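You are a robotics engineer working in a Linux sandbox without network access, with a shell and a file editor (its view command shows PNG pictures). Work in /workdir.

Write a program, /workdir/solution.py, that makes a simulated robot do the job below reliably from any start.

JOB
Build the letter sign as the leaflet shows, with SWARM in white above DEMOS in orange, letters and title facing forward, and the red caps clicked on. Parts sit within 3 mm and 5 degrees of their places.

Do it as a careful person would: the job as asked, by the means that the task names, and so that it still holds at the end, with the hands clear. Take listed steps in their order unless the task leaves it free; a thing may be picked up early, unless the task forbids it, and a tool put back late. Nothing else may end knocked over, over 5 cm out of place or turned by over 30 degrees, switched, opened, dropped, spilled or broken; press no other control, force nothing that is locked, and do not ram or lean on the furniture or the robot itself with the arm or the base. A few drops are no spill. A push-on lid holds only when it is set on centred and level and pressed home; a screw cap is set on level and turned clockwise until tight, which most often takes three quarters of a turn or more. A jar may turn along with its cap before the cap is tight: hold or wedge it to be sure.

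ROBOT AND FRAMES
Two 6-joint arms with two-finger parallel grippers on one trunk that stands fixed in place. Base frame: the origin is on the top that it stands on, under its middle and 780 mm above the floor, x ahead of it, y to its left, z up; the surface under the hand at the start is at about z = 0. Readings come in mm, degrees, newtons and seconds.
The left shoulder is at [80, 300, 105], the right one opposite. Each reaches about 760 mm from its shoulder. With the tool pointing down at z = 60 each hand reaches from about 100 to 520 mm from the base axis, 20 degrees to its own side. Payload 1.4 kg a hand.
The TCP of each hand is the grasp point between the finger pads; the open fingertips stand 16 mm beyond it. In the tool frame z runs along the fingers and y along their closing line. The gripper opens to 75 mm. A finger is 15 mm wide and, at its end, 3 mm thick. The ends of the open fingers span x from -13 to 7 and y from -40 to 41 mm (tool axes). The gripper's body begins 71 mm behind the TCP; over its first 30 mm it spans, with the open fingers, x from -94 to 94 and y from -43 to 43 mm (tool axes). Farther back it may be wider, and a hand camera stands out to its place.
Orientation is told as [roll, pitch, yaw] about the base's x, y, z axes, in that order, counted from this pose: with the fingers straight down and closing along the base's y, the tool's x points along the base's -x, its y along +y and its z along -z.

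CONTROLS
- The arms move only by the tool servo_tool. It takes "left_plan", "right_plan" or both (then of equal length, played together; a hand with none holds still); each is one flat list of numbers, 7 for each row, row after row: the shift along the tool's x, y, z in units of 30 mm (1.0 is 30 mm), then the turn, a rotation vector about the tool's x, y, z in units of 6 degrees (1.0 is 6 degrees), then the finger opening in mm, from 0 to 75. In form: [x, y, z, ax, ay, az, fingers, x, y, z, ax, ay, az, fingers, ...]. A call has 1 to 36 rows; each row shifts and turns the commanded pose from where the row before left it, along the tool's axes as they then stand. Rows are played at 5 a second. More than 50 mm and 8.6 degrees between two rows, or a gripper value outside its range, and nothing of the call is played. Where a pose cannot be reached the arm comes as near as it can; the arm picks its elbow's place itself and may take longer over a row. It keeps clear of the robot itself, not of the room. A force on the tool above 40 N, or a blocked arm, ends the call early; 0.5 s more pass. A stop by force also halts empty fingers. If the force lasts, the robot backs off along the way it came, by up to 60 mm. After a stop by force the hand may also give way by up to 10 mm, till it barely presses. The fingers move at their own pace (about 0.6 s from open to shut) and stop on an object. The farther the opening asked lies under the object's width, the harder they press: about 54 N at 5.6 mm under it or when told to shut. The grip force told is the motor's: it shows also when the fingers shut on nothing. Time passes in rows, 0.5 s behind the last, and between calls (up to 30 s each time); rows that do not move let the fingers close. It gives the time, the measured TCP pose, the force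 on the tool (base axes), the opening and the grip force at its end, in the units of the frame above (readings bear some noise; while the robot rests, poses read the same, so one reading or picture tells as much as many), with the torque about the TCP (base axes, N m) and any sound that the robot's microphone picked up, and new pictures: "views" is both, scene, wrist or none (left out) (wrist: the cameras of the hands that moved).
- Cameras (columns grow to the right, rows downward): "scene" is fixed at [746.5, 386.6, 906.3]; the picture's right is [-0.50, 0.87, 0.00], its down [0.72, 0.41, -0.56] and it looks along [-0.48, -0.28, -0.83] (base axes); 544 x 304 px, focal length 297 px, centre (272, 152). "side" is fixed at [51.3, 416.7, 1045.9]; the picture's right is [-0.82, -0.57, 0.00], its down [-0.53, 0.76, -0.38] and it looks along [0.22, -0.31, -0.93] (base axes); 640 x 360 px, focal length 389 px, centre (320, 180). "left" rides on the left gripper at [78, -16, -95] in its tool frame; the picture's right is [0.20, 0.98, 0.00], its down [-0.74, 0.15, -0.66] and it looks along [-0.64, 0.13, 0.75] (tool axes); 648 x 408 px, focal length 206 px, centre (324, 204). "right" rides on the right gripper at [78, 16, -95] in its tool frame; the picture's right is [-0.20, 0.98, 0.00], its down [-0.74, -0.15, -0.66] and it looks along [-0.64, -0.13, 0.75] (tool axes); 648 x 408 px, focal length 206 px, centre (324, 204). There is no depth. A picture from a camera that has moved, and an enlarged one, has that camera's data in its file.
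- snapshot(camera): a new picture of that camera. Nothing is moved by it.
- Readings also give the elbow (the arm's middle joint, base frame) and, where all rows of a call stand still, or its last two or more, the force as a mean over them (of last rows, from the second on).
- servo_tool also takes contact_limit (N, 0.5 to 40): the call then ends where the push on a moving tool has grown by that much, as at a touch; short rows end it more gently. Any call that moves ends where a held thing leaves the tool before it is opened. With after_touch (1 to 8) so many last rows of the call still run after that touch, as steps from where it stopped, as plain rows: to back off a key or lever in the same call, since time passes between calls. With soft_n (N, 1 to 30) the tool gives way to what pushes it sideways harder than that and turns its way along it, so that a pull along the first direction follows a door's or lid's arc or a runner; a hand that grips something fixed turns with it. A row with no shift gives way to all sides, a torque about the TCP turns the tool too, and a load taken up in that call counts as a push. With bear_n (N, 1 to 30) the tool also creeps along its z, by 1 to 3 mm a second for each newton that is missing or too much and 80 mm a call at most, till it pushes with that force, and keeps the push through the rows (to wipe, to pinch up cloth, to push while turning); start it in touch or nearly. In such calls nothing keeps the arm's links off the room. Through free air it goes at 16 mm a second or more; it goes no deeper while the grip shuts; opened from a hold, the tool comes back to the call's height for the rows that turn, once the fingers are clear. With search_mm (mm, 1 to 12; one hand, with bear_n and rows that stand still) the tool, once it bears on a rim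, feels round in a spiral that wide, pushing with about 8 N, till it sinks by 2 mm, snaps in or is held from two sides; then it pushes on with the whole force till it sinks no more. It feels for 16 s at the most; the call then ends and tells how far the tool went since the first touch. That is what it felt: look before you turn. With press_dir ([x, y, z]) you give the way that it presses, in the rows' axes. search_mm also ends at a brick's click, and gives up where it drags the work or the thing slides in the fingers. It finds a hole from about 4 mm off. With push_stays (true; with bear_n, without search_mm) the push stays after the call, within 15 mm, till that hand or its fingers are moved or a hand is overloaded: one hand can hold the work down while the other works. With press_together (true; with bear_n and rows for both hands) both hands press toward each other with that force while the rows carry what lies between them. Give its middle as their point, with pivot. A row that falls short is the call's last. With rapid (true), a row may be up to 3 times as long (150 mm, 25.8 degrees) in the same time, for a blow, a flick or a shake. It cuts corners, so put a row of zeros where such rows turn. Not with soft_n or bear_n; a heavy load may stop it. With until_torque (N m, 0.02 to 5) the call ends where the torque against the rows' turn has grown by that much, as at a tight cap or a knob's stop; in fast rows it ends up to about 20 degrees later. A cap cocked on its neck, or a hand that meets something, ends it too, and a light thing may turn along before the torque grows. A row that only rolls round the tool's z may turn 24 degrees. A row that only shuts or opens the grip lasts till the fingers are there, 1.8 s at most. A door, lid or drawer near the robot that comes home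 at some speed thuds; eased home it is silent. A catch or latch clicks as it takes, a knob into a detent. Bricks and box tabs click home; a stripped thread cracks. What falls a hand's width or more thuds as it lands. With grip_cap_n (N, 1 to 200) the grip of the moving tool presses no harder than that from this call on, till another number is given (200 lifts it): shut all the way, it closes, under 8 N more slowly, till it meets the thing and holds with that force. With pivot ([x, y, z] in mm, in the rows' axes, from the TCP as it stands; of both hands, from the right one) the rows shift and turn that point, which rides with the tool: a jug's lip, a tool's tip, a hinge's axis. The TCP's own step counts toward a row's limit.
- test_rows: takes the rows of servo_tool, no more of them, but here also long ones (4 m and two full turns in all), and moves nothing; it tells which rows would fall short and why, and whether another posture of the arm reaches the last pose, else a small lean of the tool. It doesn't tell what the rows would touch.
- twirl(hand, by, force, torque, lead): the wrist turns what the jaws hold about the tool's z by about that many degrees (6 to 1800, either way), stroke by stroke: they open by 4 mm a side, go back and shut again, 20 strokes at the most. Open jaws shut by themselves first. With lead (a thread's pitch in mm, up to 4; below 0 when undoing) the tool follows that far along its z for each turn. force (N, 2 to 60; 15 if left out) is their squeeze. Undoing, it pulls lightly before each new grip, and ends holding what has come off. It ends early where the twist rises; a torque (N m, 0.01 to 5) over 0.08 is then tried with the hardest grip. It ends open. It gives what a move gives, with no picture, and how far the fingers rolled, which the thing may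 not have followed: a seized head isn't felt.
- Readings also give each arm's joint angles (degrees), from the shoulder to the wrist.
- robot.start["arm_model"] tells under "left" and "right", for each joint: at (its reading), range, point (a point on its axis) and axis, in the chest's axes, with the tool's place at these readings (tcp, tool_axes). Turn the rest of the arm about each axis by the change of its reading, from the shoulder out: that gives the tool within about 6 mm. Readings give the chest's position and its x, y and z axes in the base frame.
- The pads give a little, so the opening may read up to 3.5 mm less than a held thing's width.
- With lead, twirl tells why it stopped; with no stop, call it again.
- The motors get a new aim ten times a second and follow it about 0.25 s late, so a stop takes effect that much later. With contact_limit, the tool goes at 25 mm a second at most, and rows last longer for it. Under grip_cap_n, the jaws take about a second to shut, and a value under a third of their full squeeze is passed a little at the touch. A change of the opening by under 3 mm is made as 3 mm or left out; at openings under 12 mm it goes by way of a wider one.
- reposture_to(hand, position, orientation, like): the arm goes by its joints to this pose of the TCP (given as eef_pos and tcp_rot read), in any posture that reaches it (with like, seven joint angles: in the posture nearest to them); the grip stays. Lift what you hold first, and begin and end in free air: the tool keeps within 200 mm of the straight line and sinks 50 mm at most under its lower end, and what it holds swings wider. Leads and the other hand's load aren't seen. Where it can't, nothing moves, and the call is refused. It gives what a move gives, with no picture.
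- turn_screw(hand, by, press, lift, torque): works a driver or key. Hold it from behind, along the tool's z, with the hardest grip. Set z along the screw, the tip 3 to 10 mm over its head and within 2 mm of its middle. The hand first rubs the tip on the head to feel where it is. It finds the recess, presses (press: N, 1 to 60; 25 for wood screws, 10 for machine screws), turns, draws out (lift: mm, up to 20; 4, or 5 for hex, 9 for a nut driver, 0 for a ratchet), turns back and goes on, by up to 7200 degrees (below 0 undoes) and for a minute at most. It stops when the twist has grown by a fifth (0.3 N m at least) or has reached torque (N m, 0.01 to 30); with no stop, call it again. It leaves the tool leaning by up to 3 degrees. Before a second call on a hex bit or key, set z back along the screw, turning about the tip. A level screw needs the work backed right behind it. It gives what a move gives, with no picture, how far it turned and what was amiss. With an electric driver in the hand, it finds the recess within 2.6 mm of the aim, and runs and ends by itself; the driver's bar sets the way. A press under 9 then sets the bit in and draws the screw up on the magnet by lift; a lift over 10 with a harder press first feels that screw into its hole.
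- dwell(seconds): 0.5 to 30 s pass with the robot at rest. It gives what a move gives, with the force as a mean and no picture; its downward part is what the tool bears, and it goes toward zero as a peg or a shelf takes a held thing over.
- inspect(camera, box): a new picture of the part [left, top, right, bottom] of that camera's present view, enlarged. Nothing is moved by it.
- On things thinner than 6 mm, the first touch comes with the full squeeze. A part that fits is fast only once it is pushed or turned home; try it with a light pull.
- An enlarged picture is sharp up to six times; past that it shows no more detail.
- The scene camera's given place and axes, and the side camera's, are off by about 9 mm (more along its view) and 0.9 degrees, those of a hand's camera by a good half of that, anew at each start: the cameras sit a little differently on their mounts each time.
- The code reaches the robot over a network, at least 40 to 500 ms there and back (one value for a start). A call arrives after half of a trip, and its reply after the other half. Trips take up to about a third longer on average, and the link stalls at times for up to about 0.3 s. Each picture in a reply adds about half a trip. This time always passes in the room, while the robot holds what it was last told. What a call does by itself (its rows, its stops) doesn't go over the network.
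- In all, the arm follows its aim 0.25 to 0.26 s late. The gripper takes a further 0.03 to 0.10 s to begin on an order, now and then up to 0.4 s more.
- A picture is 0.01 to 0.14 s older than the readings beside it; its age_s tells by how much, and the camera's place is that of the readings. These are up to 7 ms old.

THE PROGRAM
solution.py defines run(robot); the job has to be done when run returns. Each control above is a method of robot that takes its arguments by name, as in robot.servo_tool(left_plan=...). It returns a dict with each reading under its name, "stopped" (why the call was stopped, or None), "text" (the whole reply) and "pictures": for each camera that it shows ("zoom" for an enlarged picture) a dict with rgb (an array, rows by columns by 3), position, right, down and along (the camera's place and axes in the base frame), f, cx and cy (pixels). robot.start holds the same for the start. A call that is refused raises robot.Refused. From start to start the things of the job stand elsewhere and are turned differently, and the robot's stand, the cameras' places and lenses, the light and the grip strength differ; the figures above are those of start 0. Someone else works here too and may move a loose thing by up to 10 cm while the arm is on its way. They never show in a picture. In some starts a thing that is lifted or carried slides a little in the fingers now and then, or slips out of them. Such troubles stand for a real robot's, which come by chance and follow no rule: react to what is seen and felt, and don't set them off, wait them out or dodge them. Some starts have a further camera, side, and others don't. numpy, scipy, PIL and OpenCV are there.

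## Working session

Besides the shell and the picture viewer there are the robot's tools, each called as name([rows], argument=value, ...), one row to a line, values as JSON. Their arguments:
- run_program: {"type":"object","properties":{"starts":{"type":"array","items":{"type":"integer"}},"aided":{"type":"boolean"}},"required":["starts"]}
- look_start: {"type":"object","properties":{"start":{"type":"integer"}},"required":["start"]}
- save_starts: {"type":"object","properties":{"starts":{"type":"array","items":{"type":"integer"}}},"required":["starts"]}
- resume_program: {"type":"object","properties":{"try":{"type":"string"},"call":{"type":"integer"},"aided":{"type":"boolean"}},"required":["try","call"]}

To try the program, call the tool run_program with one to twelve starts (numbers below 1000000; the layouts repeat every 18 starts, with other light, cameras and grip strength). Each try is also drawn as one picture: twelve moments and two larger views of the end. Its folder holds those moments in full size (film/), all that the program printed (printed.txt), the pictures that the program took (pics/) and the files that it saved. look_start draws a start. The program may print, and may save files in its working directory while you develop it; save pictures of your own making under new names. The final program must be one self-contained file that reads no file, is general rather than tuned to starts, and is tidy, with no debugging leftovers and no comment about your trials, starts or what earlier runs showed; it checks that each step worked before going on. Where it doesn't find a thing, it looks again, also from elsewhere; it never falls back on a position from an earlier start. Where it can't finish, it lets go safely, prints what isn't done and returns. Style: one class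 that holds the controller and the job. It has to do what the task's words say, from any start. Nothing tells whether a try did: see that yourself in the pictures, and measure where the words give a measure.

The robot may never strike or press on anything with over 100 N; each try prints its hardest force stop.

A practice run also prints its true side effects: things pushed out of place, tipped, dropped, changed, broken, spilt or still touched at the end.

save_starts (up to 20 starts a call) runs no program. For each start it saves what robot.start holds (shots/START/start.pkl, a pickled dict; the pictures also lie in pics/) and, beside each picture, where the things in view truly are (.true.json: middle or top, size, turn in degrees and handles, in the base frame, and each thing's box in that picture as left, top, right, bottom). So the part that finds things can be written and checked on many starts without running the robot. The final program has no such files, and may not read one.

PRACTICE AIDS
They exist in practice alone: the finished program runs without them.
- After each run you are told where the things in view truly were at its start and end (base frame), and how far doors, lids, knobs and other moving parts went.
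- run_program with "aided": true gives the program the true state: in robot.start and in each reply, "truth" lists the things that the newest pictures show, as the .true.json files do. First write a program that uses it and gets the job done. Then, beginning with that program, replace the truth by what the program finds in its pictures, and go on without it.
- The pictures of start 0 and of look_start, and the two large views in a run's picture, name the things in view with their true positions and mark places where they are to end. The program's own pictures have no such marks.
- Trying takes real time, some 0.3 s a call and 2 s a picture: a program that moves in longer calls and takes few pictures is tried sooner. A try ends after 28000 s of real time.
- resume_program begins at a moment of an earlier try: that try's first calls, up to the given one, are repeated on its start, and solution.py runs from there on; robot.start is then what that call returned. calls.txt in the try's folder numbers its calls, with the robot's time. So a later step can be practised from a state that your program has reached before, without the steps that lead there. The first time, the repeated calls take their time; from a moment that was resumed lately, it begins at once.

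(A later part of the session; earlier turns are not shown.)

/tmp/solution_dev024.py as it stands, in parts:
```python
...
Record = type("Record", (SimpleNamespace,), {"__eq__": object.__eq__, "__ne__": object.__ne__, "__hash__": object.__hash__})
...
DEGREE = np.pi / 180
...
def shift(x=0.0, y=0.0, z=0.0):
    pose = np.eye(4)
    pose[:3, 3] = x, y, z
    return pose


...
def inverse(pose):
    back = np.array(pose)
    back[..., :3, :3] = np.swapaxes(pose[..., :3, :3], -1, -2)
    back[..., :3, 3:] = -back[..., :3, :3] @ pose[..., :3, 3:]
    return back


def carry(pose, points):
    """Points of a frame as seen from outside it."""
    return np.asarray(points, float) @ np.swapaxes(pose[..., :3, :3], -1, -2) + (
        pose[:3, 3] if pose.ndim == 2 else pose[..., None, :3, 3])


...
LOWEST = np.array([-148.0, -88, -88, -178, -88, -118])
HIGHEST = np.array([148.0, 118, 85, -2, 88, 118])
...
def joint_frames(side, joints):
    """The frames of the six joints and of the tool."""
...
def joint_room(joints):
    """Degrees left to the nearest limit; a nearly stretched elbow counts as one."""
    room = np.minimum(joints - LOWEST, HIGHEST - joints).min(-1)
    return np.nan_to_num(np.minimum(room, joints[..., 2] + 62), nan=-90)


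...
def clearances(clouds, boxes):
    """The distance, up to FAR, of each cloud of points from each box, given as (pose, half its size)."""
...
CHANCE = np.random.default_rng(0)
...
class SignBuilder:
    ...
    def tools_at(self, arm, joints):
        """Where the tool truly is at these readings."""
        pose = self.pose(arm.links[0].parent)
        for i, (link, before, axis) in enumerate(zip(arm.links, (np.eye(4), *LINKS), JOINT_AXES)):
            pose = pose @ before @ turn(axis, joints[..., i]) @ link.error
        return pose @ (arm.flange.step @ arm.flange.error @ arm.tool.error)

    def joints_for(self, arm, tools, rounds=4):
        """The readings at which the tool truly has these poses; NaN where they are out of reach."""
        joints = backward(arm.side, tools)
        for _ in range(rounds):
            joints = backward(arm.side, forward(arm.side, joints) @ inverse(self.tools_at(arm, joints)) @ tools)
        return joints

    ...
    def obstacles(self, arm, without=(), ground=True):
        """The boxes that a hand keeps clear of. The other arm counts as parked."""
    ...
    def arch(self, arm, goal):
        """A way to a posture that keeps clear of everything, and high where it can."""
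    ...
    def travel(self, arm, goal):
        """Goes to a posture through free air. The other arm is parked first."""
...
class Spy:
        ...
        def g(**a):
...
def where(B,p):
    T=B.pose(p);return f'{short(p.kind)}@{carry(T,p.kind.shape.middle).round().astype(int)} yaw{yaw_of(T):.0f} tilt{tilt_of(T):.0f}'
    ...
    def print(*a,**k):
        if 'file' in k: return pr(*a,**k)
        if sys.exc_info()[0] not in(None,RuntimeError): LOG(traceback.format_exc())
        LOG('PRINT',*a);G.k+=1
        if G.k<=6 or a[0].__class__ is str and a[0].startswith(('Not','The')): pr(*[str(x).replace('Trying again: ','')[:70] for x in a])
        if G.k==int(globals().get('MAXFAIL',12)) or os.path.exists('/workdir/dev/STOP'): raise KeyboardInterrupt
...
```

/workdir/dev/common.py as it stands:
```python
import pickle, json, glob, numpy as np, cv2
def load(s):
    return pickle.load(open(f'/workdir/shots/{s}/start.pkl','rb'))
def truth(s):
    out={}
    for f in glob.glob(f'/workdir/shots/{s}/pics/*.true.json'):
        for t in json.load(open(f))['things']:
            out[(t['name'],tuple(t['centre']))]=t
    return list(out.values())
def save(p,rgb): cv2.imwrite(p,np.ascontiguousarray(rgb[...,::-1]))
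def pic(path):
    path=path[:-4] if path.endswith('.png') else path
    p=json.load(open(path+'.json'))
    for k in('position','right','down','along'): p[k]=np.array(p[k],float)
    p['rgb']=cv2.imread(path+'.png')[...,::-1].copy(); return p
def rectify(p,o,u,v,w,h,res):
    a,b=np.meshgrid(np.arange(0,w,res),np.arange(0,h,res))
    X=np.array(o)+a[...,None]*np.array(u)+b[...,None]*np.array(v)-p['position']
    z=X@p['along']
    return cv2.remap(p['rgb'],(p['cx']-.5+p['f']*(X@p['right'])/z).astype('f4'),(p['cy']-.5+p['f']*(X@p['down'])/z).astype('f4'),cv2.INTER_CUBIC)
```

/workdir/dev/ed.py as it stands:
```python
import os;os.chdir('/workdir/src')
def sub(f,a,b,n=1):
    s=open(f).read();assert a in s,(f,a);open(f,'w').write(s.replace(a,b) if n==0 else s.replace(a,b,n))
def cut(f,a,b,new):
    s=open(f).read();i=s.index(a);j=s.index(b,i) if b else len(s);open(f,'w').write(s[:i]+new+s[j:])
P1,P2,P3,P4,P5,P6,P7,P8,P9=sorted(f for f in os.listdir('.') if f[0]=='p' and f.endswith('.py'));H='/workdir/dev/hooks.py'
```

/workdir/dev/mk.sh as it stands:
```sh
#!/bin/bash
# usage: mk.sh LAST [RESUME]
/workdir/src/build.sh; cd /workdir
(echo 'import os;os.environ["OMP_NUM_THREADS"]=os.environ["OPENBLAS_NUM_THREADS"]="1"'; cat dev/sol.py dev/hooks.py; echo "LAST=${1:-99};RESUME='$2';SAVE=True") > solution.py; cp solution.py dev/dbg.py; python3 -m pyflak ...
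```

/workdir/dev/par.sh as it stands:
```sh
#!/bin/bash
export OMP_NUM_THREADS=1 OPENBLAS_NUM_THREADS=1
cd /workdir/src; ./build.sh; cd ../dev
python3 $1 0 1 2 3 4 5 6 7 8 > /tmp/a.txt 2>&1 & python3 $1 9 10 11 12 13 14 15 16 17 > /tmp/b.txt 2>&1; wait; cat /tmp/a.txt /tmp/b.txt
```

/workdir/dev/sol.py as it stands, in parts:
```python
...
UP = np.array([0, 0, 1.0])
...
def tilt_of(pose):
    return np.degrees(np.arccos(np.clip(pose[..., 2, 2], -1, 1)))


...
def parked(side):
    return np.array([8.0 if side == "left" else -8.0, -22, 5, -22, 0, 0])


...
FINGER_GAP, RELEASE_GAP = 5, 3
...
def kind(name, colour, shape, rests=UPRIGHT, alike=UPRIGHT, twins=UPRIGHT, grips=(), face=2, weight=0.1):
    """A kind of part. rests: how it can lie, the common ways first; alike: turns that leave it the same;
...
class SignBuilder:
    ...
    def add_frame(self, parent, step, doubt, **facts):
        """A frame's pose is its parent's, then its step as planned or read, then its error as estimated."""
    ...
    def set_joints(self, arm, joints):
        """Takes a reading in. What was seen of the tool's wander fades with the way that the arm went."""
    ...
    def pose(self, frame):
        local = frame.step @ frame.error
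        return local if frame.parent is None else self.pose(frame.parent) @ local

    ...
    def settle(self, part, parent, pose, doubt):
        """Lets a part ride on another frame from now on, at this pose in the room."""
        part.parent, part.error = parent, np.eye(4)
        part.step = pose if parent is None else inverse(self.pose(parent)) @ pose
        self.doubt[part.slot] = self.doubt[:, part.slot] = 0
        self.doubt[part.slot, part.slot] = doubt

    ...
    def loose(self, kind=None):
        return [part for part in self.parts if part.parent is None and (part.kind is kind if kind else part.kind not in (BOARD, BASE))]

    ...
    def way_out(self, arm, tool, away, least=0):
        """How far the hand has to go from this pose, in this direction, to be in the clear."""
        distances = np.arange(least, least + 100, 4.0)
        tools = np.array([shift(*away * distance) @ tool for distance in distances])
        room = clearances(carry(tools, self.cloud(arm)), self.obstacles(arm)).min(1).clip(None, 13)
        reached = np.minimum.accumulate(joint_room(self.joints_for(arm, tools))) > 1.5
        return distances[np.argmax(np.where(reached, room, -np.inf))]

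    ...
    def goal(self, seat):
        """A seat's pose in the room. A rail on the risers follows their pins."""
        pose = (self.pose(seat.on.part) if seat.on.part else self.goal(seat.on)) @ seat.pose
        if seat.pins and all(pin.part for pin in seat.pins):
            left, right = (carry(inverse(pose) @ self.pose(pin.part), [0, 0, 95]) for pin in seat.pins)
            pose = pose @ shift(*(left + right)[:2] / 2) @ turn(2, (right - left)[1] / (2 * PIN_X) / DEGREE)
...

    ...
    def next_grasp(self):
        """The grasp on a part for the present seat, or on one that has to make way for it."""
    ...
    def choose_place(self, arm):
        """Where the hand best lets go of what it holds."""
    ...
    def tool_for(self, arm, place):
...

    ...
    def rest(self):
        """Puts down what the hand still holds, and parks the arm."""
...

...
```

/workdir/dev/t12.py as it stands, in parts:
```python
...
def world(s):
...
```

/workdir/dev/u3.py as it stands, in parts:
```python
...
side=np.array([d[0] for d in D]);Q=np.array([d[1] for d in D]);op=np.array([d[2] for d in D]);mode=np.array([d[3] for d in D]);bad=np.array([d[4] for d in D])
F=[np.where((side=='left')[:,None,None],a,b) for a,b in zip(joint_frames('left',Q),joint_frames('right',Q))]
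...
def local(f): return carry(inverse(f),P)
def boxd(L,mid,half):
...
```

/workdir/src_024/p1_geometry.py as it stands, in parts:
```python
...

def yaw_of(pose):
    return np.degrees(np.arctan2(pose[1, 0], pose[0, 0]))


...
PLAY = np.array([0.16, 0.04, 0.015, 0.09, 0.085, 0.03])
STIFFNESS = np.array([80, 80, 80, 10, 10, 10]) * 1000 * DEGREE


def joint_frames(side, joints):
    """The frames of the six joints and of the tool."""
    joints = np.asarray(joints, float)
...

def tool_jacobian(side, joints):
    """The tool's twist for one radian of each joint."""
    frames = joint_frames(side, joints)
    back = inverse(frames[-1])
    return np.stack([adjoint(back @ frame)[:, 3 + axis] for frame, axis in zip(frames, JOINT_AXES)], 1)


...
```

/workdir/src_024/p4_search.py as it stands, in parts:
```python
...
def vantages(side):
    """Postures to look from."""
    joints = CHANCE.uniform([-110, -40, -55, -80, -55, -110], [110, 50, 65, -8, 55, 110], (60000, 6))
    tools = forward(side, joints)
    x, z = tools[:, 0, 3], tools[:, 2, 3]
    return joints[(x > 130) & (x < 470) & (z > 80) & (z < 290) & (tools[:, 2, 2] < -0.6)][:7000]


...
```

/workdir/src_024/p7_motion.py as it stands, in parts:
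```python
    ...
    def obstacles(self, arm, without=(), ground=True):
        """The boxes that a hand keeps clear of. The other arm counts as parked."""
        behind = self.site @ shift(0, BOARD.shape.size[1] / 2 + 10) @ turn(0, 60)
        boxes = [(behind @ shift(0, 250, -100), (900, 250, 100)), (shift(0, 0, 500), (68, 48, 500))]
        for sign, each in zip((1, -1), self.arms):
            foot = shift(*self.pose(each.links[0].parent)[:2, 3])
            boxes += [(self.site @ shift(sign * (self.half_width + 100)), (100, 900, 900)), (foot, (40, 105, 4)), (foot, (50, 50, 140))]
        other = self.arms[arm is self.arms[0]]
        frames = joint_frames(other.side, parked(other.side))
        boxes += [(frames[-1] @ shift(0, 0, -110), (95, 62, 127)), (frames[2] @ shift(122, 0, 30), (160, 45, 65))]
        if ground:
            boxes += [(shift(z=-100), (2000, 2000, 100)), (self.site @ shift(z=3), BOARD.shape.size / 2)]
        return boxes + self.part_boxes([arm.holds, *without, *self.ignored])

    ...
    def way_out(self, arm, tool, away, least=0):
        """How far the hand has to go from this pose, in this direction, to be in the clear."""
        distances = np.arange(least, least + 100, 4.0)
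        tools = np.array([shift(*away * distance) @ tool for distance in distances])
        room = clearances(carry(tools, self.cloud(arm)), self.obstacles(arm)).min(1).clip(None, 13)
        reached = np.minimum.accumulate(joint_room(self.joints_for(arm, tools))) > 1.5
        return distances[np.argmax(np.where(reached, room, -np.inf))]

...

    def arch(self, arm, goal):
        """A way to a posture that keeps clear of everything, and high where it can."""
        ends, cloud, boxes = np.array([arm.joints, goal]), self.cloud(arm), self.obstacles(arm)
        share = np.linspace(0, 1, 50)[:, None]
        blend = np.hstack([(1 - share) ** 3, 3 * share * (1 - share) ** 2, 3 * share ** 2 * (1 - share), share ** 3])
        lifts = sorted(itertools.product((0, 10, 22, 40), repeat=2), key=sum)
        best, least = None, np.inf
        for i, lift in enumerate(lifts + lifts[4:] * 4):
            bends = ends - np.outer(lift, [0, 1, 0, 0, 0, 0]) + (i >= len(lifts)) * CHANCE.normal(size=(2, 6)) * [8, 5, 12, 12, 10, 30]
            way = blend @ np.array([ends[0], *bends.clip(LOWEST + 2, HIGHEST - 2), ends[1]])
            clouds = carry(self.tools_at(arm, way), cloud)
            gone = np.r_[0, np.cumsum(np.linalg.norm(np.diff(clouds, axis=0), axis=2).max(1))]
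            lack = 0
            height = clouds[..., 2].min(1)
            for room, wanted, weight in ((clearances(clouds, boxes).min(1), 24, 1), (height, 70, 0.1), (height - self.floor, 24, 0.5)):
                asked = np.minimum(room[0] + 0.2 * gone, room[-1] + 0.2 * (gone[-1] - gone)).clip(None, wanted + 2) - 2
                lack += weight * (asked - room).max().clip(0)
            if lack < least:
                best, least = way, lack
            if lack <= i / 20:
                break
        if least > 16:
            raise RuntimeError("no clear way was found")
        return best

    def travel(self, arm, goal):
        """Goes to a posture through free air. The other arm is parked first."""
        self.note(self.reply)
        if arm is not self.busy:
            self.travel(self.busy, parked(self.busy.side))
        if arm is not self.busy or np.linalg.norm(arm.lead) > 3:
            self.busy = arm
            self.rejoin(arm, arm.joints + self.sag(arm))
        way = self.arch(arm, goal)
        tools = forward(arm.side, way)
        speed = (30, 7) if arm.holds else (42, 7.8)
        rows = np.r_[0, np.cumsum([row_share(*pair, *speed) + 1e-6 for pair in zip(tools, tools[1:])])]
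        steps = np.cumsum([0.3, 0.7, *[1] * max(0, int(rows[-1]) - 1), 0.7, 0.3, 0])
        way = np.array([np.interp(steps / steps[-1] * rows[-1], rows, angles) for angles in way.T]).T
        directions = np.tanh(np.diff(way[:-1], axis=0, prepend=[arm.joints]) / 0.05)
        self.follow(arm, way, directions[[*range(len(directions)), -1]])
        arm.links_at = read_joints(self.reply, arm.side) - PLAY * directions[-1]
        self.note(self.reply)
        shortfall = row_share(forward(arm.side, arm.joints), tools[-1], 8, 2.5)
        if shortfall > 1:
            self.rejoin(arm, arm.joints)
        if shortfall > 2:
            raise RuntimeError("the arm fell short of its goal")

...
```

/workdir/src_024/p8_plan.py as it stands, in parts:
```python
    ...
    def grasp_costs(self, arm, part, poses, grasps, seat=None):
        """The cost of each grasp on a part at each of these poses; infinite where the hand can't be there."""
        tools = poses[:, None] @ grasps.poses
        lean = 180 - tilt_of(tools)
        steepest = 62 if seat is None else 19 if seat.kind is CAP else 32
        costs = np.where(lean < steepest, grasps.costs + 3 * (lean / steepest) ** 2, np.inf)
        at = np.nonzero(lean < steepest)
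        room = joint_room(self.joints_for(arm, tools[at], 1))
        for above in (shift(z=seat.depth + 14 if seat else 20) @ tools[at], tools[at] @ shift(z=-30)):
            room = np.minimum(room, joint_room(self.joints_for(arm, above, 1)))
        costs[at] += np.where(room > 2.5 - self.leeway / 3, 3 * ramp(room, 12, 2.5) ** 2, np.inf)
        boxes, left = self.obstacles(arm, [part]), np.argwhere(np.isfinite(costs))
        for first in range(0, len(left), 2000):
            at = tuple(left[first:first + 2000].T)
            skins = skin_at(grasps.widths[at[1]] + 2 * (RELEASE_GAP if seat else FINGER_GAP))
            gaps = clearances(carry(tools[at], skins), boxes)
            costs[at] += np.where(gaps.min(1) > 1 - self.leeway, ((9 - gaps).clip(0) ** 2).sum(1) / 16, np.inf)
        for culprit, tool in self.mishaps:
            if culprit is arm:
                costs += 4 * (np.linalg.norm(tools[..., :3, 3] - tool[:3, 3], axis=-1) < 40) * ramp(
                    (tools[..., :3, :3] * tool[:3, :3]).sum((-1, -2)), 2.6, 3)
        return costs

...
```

```bash
cd /workdir/dev; cat > e_.py <<'E'
from ed import *
sub(P1,'''def tool_jacobian(''','''def body_gap(joints):
    """How far the hand is from the room that the controller keeps free round the arms' feet and this arm's own links."""
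    frames = joint_frames("left", joints)
    balls = carry(frames[-1], HAND_BALLS[:, :3])
    feet = np.concatenate([balls[..., :1], abs(balls[..., 1:2]), balls[..., 2:]], -1)
    gaps = (box_gaps(feet - [55, 300, 0], [24, 89, 51]) - 17,
            box_gaps(carry(inverse(frames[0]), balls) - [14, 0, -105], [19, 0, 111]) - 33,
            box_gaps(carry(inverse(frames[1]), balls) - [1, 0, 132], [11, 15, 132]) - 27)
    return np.nan_to_num((np.min(gaps, 0) - HAND_BALLS[:, 3]).min(-1))


def tool_jacobian(''')
sub(P1,'''STIFFNESS = np.array([80, 80, 80, 10, 10, 10]) * 1000 * DEGREE
''','''STIFFNESS = np.array([80, 80, 80, 10, 10, 10]) * 1000 * DEGREE
# The hand as the controller's guard takes it: balls (x, y, z, radius) in the tool's frame.
HAND_BALLS = np.array([(x, sign * y, z, radius) for sign in (1, -1)
                       for x, y, z, radius in ((1, 40, 4, 7), (-14, 28, -56, 38), (77, 11, -106, 19), (-64, 33, -63, 32))])
''')
sub(P1,'''def yaw_of(''','''def box_gaps(points, half):
    """The distance of points from a box round the origin; negative inside it."""
    gaps = abs(points) - half
    return np.linalg.norm(gaps.clip(0), axis=-1) + gaps.max(-1).clip(None, 0)


def yaw_of(''')
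sub(P7,'(foot, (50, 50, 140))','(foot, (44, 44, 140))')
cut(P7,'    def arch(self','    def travel(','''    def arch(self, arm, goal):
        """A way to a posture that keeps clear of everything, and high where it can."""
        ends, cloud, boxes = np.array([arm.joints, goal]), self.cloud(arm), self.obstacles(arm)
        share = np.linspace(0, 1, 50)[:, None]
        blend = np.hstack([(1 - share) ** 3, 3 * share * (1 - share) ** 2, 3 * share ** 2 * (1 - share), share ** 3])
        lifts = sorted(itertools.product((0, 10, 22, 40), repeat=2), key=sum)
        best = Record(lack=np.inf)
        for i in range(300):
            if i < len(lifts):
                bends = ends - np.outer(lifts[i], [0, 1, 0, 0, 0, 0])
            else:
                bends = best.bends + CHANCE.normal(size=(2, 6)) * CHANCE.choice([0, 0, 0.4, 1.5], (2, 6)) * [10, 8, 12, 12, 10, 40]
            bends = bends.clip(LOWEST + 2, HIGHEST - 2)
            way = blend @ np.array([ends[0], *bends, ends[1]])
            clouds = carry(self.tools_at(arm, way), cloud)
            gone = np.r_[0, np.cumsum(np.linalg.norm(np.diff(clouds, axis=0), axis=2).max(1))]
            gaps, height, lack = clearances(clouds, boxes).min(1), clouds[..., 2].min(1), 0
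            for room, wanted, weight in ((gaps, 24, 1), (body_gap(way), 12, 1), (height, 70, 0.1), (height - self.floor, 24, 0.5)):
                asked = np.minimum(room[0] + 0.2 * gone, room[-1] + 0.2 * (gone[-1] - gone)).clip(None, wanted + 2) - 2
                lack += weight * np.linalg.norm((asked - room).clip(0), 6)
            if lack < best.lack:
                best = Record(lack=lack, bends=bends, way=way, clear=gaps.min() > min(gaps[0], gaps[-1], 10) - 3 - self.leeway)
            if best.clear and best.lack <= i / 12:
                break
        if not best.clear:
            raise RuntimeError("no clear way was found")
        return best.way

''')
sub(P8,'''        room = joint_room(self.joints_for(arm, tools[at], 1))
        for above in (shift(z=seat.depth + 14 if seat else 20) @ tools[at], tools[at] @ shift(z=-30)):
            room = np.minimum(room, joint_room(self.joints_for(arm, above, 1)))
''','''        joints = self.joints_for(arm, np.array([tools[at], shift(z=seat.depth + 14 if seat else 20) @ tools[at], tools[at] @ shift(z=-30)]), 1)
        room = np.minimum(joint_room(joints), body_gap(joints) * 0.7 + 0.5).min(0)
''')
sub(P7,'''        reached = np.minimum.accumulate(joint_room(self.joints_for(arm, tools))) > 1.5
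        return distances[np.argmax(np.where(reached, room, -np.inf))]''','''        joints = self.joints_for(arm, tools)
        guard = body_gap(joints)
        reached = np.logical_and.accumulate((joint_room(joints) > 1.5) & (guard >= min(guard[0], 3)))
        return distances[np.argmax(np.where(reached, room, -np.inf))]''')
sub(P4,"(tools[:, 2, 2] < -0.6)][:7000]","(tools[:, 2, 2] < -0.6) & (body_gap(joints) > 12)][:7000]")
E
python3 e_.py; ./mk.sh 99
cat > u8.py <<'E'
from u3 import *
import time
t=time.time();g=body_gap(Q);print(time.time()-t)
tr=boxd(P,[0,0,500],[68,48,500]).min(1);m=tr>5
for lo in range(-12,16,3): k=m&(g>=lo)&(g<lo+3);print(lo,k.sum(),bad[k].sum(),end=' | ')
print((m&bad&(g>15)).sum(),(m&~bad&(g<-12)).sum())
for i in np.flatnonzero(m&bad&(g>12)): print(side[i],Q[i],F[-1][i,:3,3],g[i].round(),mode[i])
E
python3 u8.py
```

```text
0.02163553237915039
-12 91 91 | -9 87 83 | -6 97 86 | -3 103 69 | 0 126 34 | 3 150 15 | 6 118 6 | 9 128 2 | 12 120 1 | 15 138 0 | 21 2
right [114.  -3.  57. -48. -53.  71.] [135. -82.  66.] 30.0 1
right [ 78.  38. -17. -33.  16. -94.] [ 78. 191.  63.] 258.0 1
right [ 91.  39. -24. -39. -24. -24.] [106. 197.  75.] 219.0 1
left [-87.  51. -45. -10.  -7. -33.] [  85. -154.   61.] 25.0 1
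right [ 96.  40. -13. -46. -14.  69.] [ 92. 200.  35.] 249.0 1
right [105.  40. -13. -44. -42.  80.] [ 71. 199.  91.] 217.0 1
right [ 91.  39. -16. -30. -20. -73.] [ 69. 154.  28.] 250.0 1
right [ 81.  57. -51.  -9.  -5. -68.] [109. 190.  40.] 193.0 1
left [-93.  47. -41.  -8.  22. -17.] [ 112. -133.   93.] 40.0 1
right [ 82.  51. -40. -17.  27.  50.] [ 79. 175.  40.] 191.0 1
right [ 89.  48. -23. -39. -41.  -1.] [177. 167.  26.] 190.0 1
right [  81.   36.  -10.  -40.   10. -105.] [ 63. 190.  39.] 271.0 1
right [ 95.  45. -37. -15.   4.  57.] [ 47. 164.  74.] 184.0 1
right [ 91.  40. -15. -25.   5.  94.] [ 83. 143.  18.] 237.0 1
right [ 88.  48. -29. -19. -49. -90.] [169. 167.  42.] 205.0 1
left [-89.  45. -31. -19.   1. -60.] [ 112. -159.   52.] 19.0 1
right [ 90.  51. -46.  -5.  -4. 107.] [111. 184.  74.] 182.0 1
right [ 84.  59. -51.  -7. -15. -66.] [111. 174.  19.] 186.0 1
right [ 86.  52. -42. -15.  -1.  58.] [135. 173.  38.] 184.0 1
right [ 88.  41. -26. -20.  22.  80.] [ 53. 162.  53.] 224.0 1
right [106.  -5.  45. -19. -18.  67.] [ 110. -149.   58.] 15.0 1
right [103.  62. -42.  -8. -37.  61.] [ 86. 162.  27.] 157.0 1
```

```bash
cd /workdir/dev; cat > e_.py <<'E'
from ed import *
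cut(P1,'    feet = np.concatenate','            box_gaps(carry(inverse(frames[0])','''    feet = abs(balls - [55, 300, 0])
    feet[..., 1] = np.minimum(feet[..., 1], 570 - feet[..., 1])
    gaps = (box_gaps(feet, [24, 89, 51]) - 17,
''')
E
python3 e_.py; ./mk.sh 99; python3 u8.py
cat > t21.py <<'E'
from t12 import *
import sol
n=[0];cl=sol.body_gap
def count(j):
    n[0]+=j.shape==(50,6);return cl(j)
sol.body_gap=count
def go(B,arm,q,log):
    if arm is not B.busy: go(B,B.busy,parked(B.busy.side),log);B.busy=arm
    n[0]=0
    try:
        w=B.arch(arm,q);g=clearances(carry(B.tools_at(arm,w),B.cloud(arm)),B.obstacles(arm)).min(1);bg=cl(w).min()
        log.append((n[0],g.min(),min(g[0],g[-1]),bg))
    except RuntimeError: log.append((999,0,0,0))
    B.set_joints(arm,q)
def back(B,arm,least):
    tool=B.pose(arm.tool);away=UP if arm.holds else -tool[:3,2]
    B.set_joints(arm,B.joints_for(arm,shift(*away*B.way_out(arm,tool,away,least))@tool))
for s in map(int,sys.argv[1:]):
    B=world(s);t=time.time();out=[];log=[]
    for a in B.arms: B.set_joints(a,parked(a.side))
    for seat in B.seats[1:]:
        txt=''
        try:
            for hop in range(7):
                if not B.loose(seat.kind): txt='none';break
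                B.seat=seat;g=B.next_grasp();txt+='' if g.part.kind is seat.kind else '!'+g.part.kind.name[-3:];arm,part=g.arm,g.part;tool=B.pose(part)@g.pose
                arm.opening=min(g.width+2*FINGER_GAP,75)
                go(B,arm,B.joints_for(arm,tool@shift(z=-B.way_out(arm,tool,-tool[:3,2],12))),log)
                B.set_joints(arm,B.joints_for(arm,tool));B.settle(part,arm.tool,B.pose(part)@g.alike,0);arm.holds,arm.width=part,g.width
                back(B,arm,8)
                pl=B.choose_place(arm);t2=B.tool_for(arm,pl)
                go(B,arm,B.joints_for(arm,shift(z=B.way_out(arm,t2,UP,12+(seat.depth-pl.local[2,3] if pl.seat else 0)))@t2),log)
                B.set_joints(arm,B.joints_for(arm,t2));arm.holds=None;arm.opening=min(75,g.width+2*(RELEASE_GAP if pl.seat else FINGER_GAP))
                txt+=f'{arm.side[0]}{g.cost:.0f}'+(f'/{180-tilt_of(tool):.0f}>{180-tilt_of(t2):.0f}' if max(180-tilt_of(tool),180-tilt_of(t2))>14 else '')
                if pl.seat:
                    txt+='^' if pl.local[2,3] else '';B.settle(part,seat.on.part,B.goal(seat),0);seat.part=part;back(B,arm,15);break
                txt+=f'@{pl.rest[0,3]:.0f},{pl.rest[1,3]:.0f} ';B.settle(part,None,pl.rest,0);back(B,arm,15)
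        except RuntimeError as e: txt+='FAIL '+str(e)[:20]
        if not seat.part:
            B.busy.holds=None
            if not B.loose(seat.kind): B.parts.append(B.add_frame(None,np.eye(4),0,kind=seat.kind))
            p=B.loose(seat.kind)[0];B.settle(p,seat.on.part,B.goal(seat),0);seat.part=p
        out+=[seat.name.split()[-1][:3]+':'+txt]*(txt.count('@')>1 or 'FAIL' in txt or '!' in txt)
    L=np.array(log)
    print(s,f'{time.time()-t:.0f}s',' '.join(out),'| arches',len(L),'iters mean',L[:,0].mean().round(),'hard',[tuple(int(v) for v in l) for l in L if l[0]>80 or l[1]<5 or l[3]<3],flush=True)
E
time ./par.sh t21.py
```

```text
0.017393827438354492
-12 95 93 | -9 95 82 | -6 102 89 | -3 109 68 | 0 136 36 | 3 160 16 | 6 113 3 | 9 134 1 | 12 126 2 | 15 146 1 | 3 9
right [114.  -3.  57. -48. -53.  71.] [135. -82.  66.] 30.0 1
left [-87.  51. -45. -10.  -7. -33.] [  85. -154.   61.] 17.0 1
left [-93.  47. -41.  -8.  22. -17.] [ 112. -133.   93.] 34.0 1
left [-89.  45. -31. -19.   1. -60.] [ 112. -159.   52.] 14.0 1
right [106.  -5.  45. -19. -18.  67.] [ 110. -149.   58.] 15.0 1
Still running in the background as job /tmp/bash_jobs.1000/240829287fac (pid 8314).
```

```bash
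tail -n +8 /tmp/bash_jobs.1000/240829287fac/stdout; cat /tmp/bash_jobs.1000/240829287fac/stderr
```

```text
0 52s S:l22@193,547 l13/35>42@170,560 l1 | arches 54 iters mean 13.0 hard []
1 15s  | arches 50 iters mean 10.0 hard []
2 18s  | arches 54 iters mean 10.0 hard []
3 17s  | arches 54 iters mean 11.0 hard []
4 22s  | arches 56 iters mean 12.0 hard []
5 15s  | arches 50 iters mean 15.0 hard []
6 28s  | arches 54 iters mean 6.0 hard []
7 13s  | arches 54 iters mean 10.0 hard []
8 131s cap:!e Dl5@170,35 !e Rl5@125,-70 l18/30>48@155,110 r1 | arches 56 iters mean 11.0 hard []
9 50s cap:l23@310,447 l17/30>48@305,455 l5 | arches 52 iters mean 7.0 hard []
10 40s  | arches 60 iters mean 11.0 hard [(30, 4, 4, 78)]
11 329s tit:FAIL no grasp on the titl cap:!e Ml5@110,80 !e Wl6@380,155 !e Sl5@110,-130 l33/27>48@365,-46 r19/36>42@365,5 r2 | arches 57 iters mean 11.0 hard []
12 62s R:!e Ml6@125,-70 l24/19>7@395,308 l13/41>36@155,110 r1 | arches 62 iters mean 11.0 hard []
13 46s O:r23/19>19@335,-343 r13/41>36@125,-70 r1^ | arches 58 iters mean 10.0 hard []
14 23s  | arches 56 iters mean 12.0 hard []
15 10s  | arches 50 iters mean 12.0 hard []
16 10s  | arches 42 iters mean 11.0 hard []
17 11s  | arches 52 iters mean 11.0 hard []

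real	9m47.955s
user	14m11.861s
sys	0m43.067s
```

```bash
cd /workdir; grep -n "PRINT\|SEAT\|GRASP\|PLACE\|SEARCH\|IDENT title\|IDENT cap" runs/024_start29/log.txt | cut -c1-190; python3 - <<'E'
import json,glob
for f in glob.glob('shots/11/pics/*scene*.true.json')+glob.glob('shots/11/pics/*side*.true.json'):
    j=json.load(open(f));L=j if isinstance(j,list) else j.get('things',j)
    for t in L:
        if any(k in t['name'] for k in('title','cap')): print(t)
E
ls shots/11/pics
```

```text
52:[124 154s] IDENT cap@[361 251  15] yaw-0 tilt0 -> cap@[361 251  15] yaw-0 tilt0 [29, 42] cap 29/0.67 cap 29/0.67 cap 8/0.40
53:[124 154s] IDENT cap@[378 373  15] yaw-6 tilt0 -> cap@[378 373  15] yaw-1 tilt0 [22, 30, 53] cap 37/0.66 cap 35/0.65 cap 8/0.41
54:[124 154s] IDENT cap@[380 421  15] yaw-5 tilt1 -> cap@[380 421  15] yaw-6 tilt1 [23, 31, 79] cap 42/0.66 cap 41/0.66 cap 14/0.46
55:[124 154s] IDENT cap@[164 369  15] yaw1 tilt1 -> cap@[164 369  15] yaw1 tilt0 [32, 43, 58] cap 52/0.72 cap 51/0.72 cap 17/0.47
63:[124 154s] IDENT title@[ 444 -109   14] yaw-90 tilt17 -> DROPPED [49, 75, 82] title -30/0.19 title -150/0.06
64:[124 154s] SEAT 1 title cpu 38
65:[124 154s] SEARCH title [ 448.87 -109.06    0.09]
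78:[149 196s] IDENT title@[ 380 -176  132] yaw-143 tilt113 -> DROPPED [91, 93, 95] title -131/0.03 title -132/0.03 title -414/0.02
86:[165 219s] IDENT title@[382 107  13] yaw90 tilt90 -> title@[381 107  14] yaw90 tilt86 [102, 104] title 10/0.41 title 1/0.33 title -146/0.27
87:[165 219s] GRASP title title@[381 107  14] yaw90 tilt86 left cost 25.1 w58.0 lean 4 at [ 0. 15. 11.]
97:[175 242s] PRINT Trying again: the title was not gripped
101:[182 248s] IDENT title@[381 106  16] yaw90 tilt83 -> DROPPED [108, 110] title -32/0.17 title -40/0.15 title -235/0.11
102:[182 248s] SEARCH title [366.26 106.21  14.27]
109:[196 266s] IDENT title@[315 118  13] yaw90 tilt90 -> title@[314 118  13] yaw-90 tilt90 [116, 118] title -1/0.35 title -41/0.17 title -207/0.23
110:[196 266s] GRASP title title@[314 118  13] yaw-90 tilt90 right cost 18.8 w58.0 lean 36 at [ 0. 12. 20.]
116:[201 281s] PRINT Trying again: the title is not where it was
120:[208 288s] IDENT title@[315 118  13] yaw-90 tilt90 -> DROPPED [122, 124] title -32/0.14 title -62/0.05 title -237/0.09
121:[208 288s] SEARCH title [329.07 117.88  13.17]
128:[222 308s] IDENT title@[443  91  13] yaw-90 tilt10 -> title@[446  91   7] yaw91 tilt16 [130, 132] title 18/0.55 title -85/0.44
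129:[222 308s] GRASP title title@[446  91   7] yaw91 tilt16 left cost 20.6 w58.0 lean 26 at [ 0. 10. 29.]
138:[229 323s] PRINT Trying again: the title is not where it was
142:[236 329s] IDENT title@[450  91   6] yaw91 tilt30 -> DROPPED [137, 139] title -33/0.20 title -187/0.32
143:[236 329s] SEARCH title [442.61  90.89  -6.76]
150:[250 349s] IDENT title@[320  74  13] yaw90 tilt90 -> DROPPED [145, 147] title -29/0.18 title -29/0.18 title -217/0.13
159:[267 380s] IDENT title@[443 159  38] yaw-94 tilt38 -> DROPPED [152, 154, 156] title -40/0.17 title -298/0.18
173:[295 425s] IDENT title@[167  74  74] yaw-90 tilt11 -> DROPPED [169, 171] title -50/0.03 title -252/0.02
188:[325 481s] IDENT title@[ 145 -255    7] yaw91 tilt90 -> title@[ 145 -255    7] yaw92 tilt90 [185, 187] title 267/0.43 title 60/0.58 title 59/0.54
189:[325 481s] GRASP title oE@[ 203 -221   33] yaw-88 tilt0 right cost 5.0 w21.8 lean 0 at [ 0.  0. 44.]
197:[332 525s] PLACE stage [110.  80.   0.] tilt 0 lean 0
205:[341 540s] GRASP title wS@[ 284 -235   33] yaw-135 tilt0 right cost 6.0 w21.8 lean 6 at [ 0. -0. 44.]
219:[352 584s] PLACE stage [ 110. -130.    0.] tilt 0 lean 6
227:[361 596s] GRASP title title@[ 145 -255    7] yaw92 tilt90 right cost 34.6 w58.0 lean 36 at [ -0. -12.   2.]
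238:[369 612s] PRINT Trying again: the fingers met something beside the title
242:[376 619s] IDENT title@[ 146 -255    7] yaw92 tilt90 -> title@[ 144 -255    7] yaw92 tilt90 [202, 204] title 223/0.27 title 49/0.32 title 27/0.31
243:[376 619s] GRASP title title@[ 144 -255    7] yaw92 tilt90 right cost 38.5 w58.0 lean 36 at [ -0. -12.   2.]
251:[382 634s] PRINT Trying again: the fingers met something beside the title
255:[389 642s] IDENT title@[ 145 -255    7] yaw92 tilt90 -> title@[ 145 -255    7] yaw91 tilt90 [208, 210] title 208/0.18 title 47/0.28 title 25/0.27
256:[389 642s] GRASP title title@[ 145 -255    7] yaw91 tilt90 right cost 42.5 w58.0 lean 36 at [ -0. -12.   2.]
264:[395 658s] PRINT Trying again: the fingers met something beside the title
268:[402 666s] IDENT title@[ 145 -255    7] yaw92 tilt90 -> title@[ 144 -255    7] yaw92 tilt90 [214, 216] title 248/0.27 title 48/0.32 title 27/0.31
269:[402 666s] GRASP title title@[ 144 -255    7] yaw92 tilt90 right cost 46.5 w58.0 lean 36 at [ -0. -12.   2.]
277:[408 681s] PRINT Trying again: the fingers met something beside the title
281:[415 689s] IDENT title@[ 145 -255    7] yaw92 tilt90 -> DROPPED [220, 222] title 265/0.26 title 43/0.29 title 28/0.32
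282:[415 689s] SEARCH title [ 159.8  -254.33    7.04]
288:[423 703s] PRINT Trying again: no clear way was found
289:[423 703s] SEARCH title None
293:[429 713s] PRINT Trying again: no clear way was found
294:[429 713s] SEARCH title None
309:[459 762s] IDENT title@[174 414  20] yaw-108 tilt14 -> DROPPED [242, 244] title -24/0.05 title -105/0.08
317:[472 788s] PRINT Trying again: the arm fell short of its goal
320:[477 793s] PRINT Trying again: the arm fell short of its goal
323:[482 798s] PRINT Trying again: the arm fell short of its goal
{'name': 'title block', 'centre': [142.0, -260.0, 7.0], 'size': [58.0, 14.0, 28.0], 'yaw': 91.0, 'tilt': 90, 'foot_top_z': [0.0, 14.0]}
{'name': 'title block', 'centre': [142.0, -260.0, 7.0], 'size': [58.0, 14.0, 28.0], 'yaw': 91.0, 'tilt': 90, 'foot_top_z': [0.0, 14.0], 'box': [180, 205, 209, 228]}
000_left.json
000_left.png
000_left.true.json
000_right.json
000_right.png
000_right.true.json
000_scene.json
000_scene.png
000_scene.true.json
000_side.json
000_side.png
000_side.true.json
```

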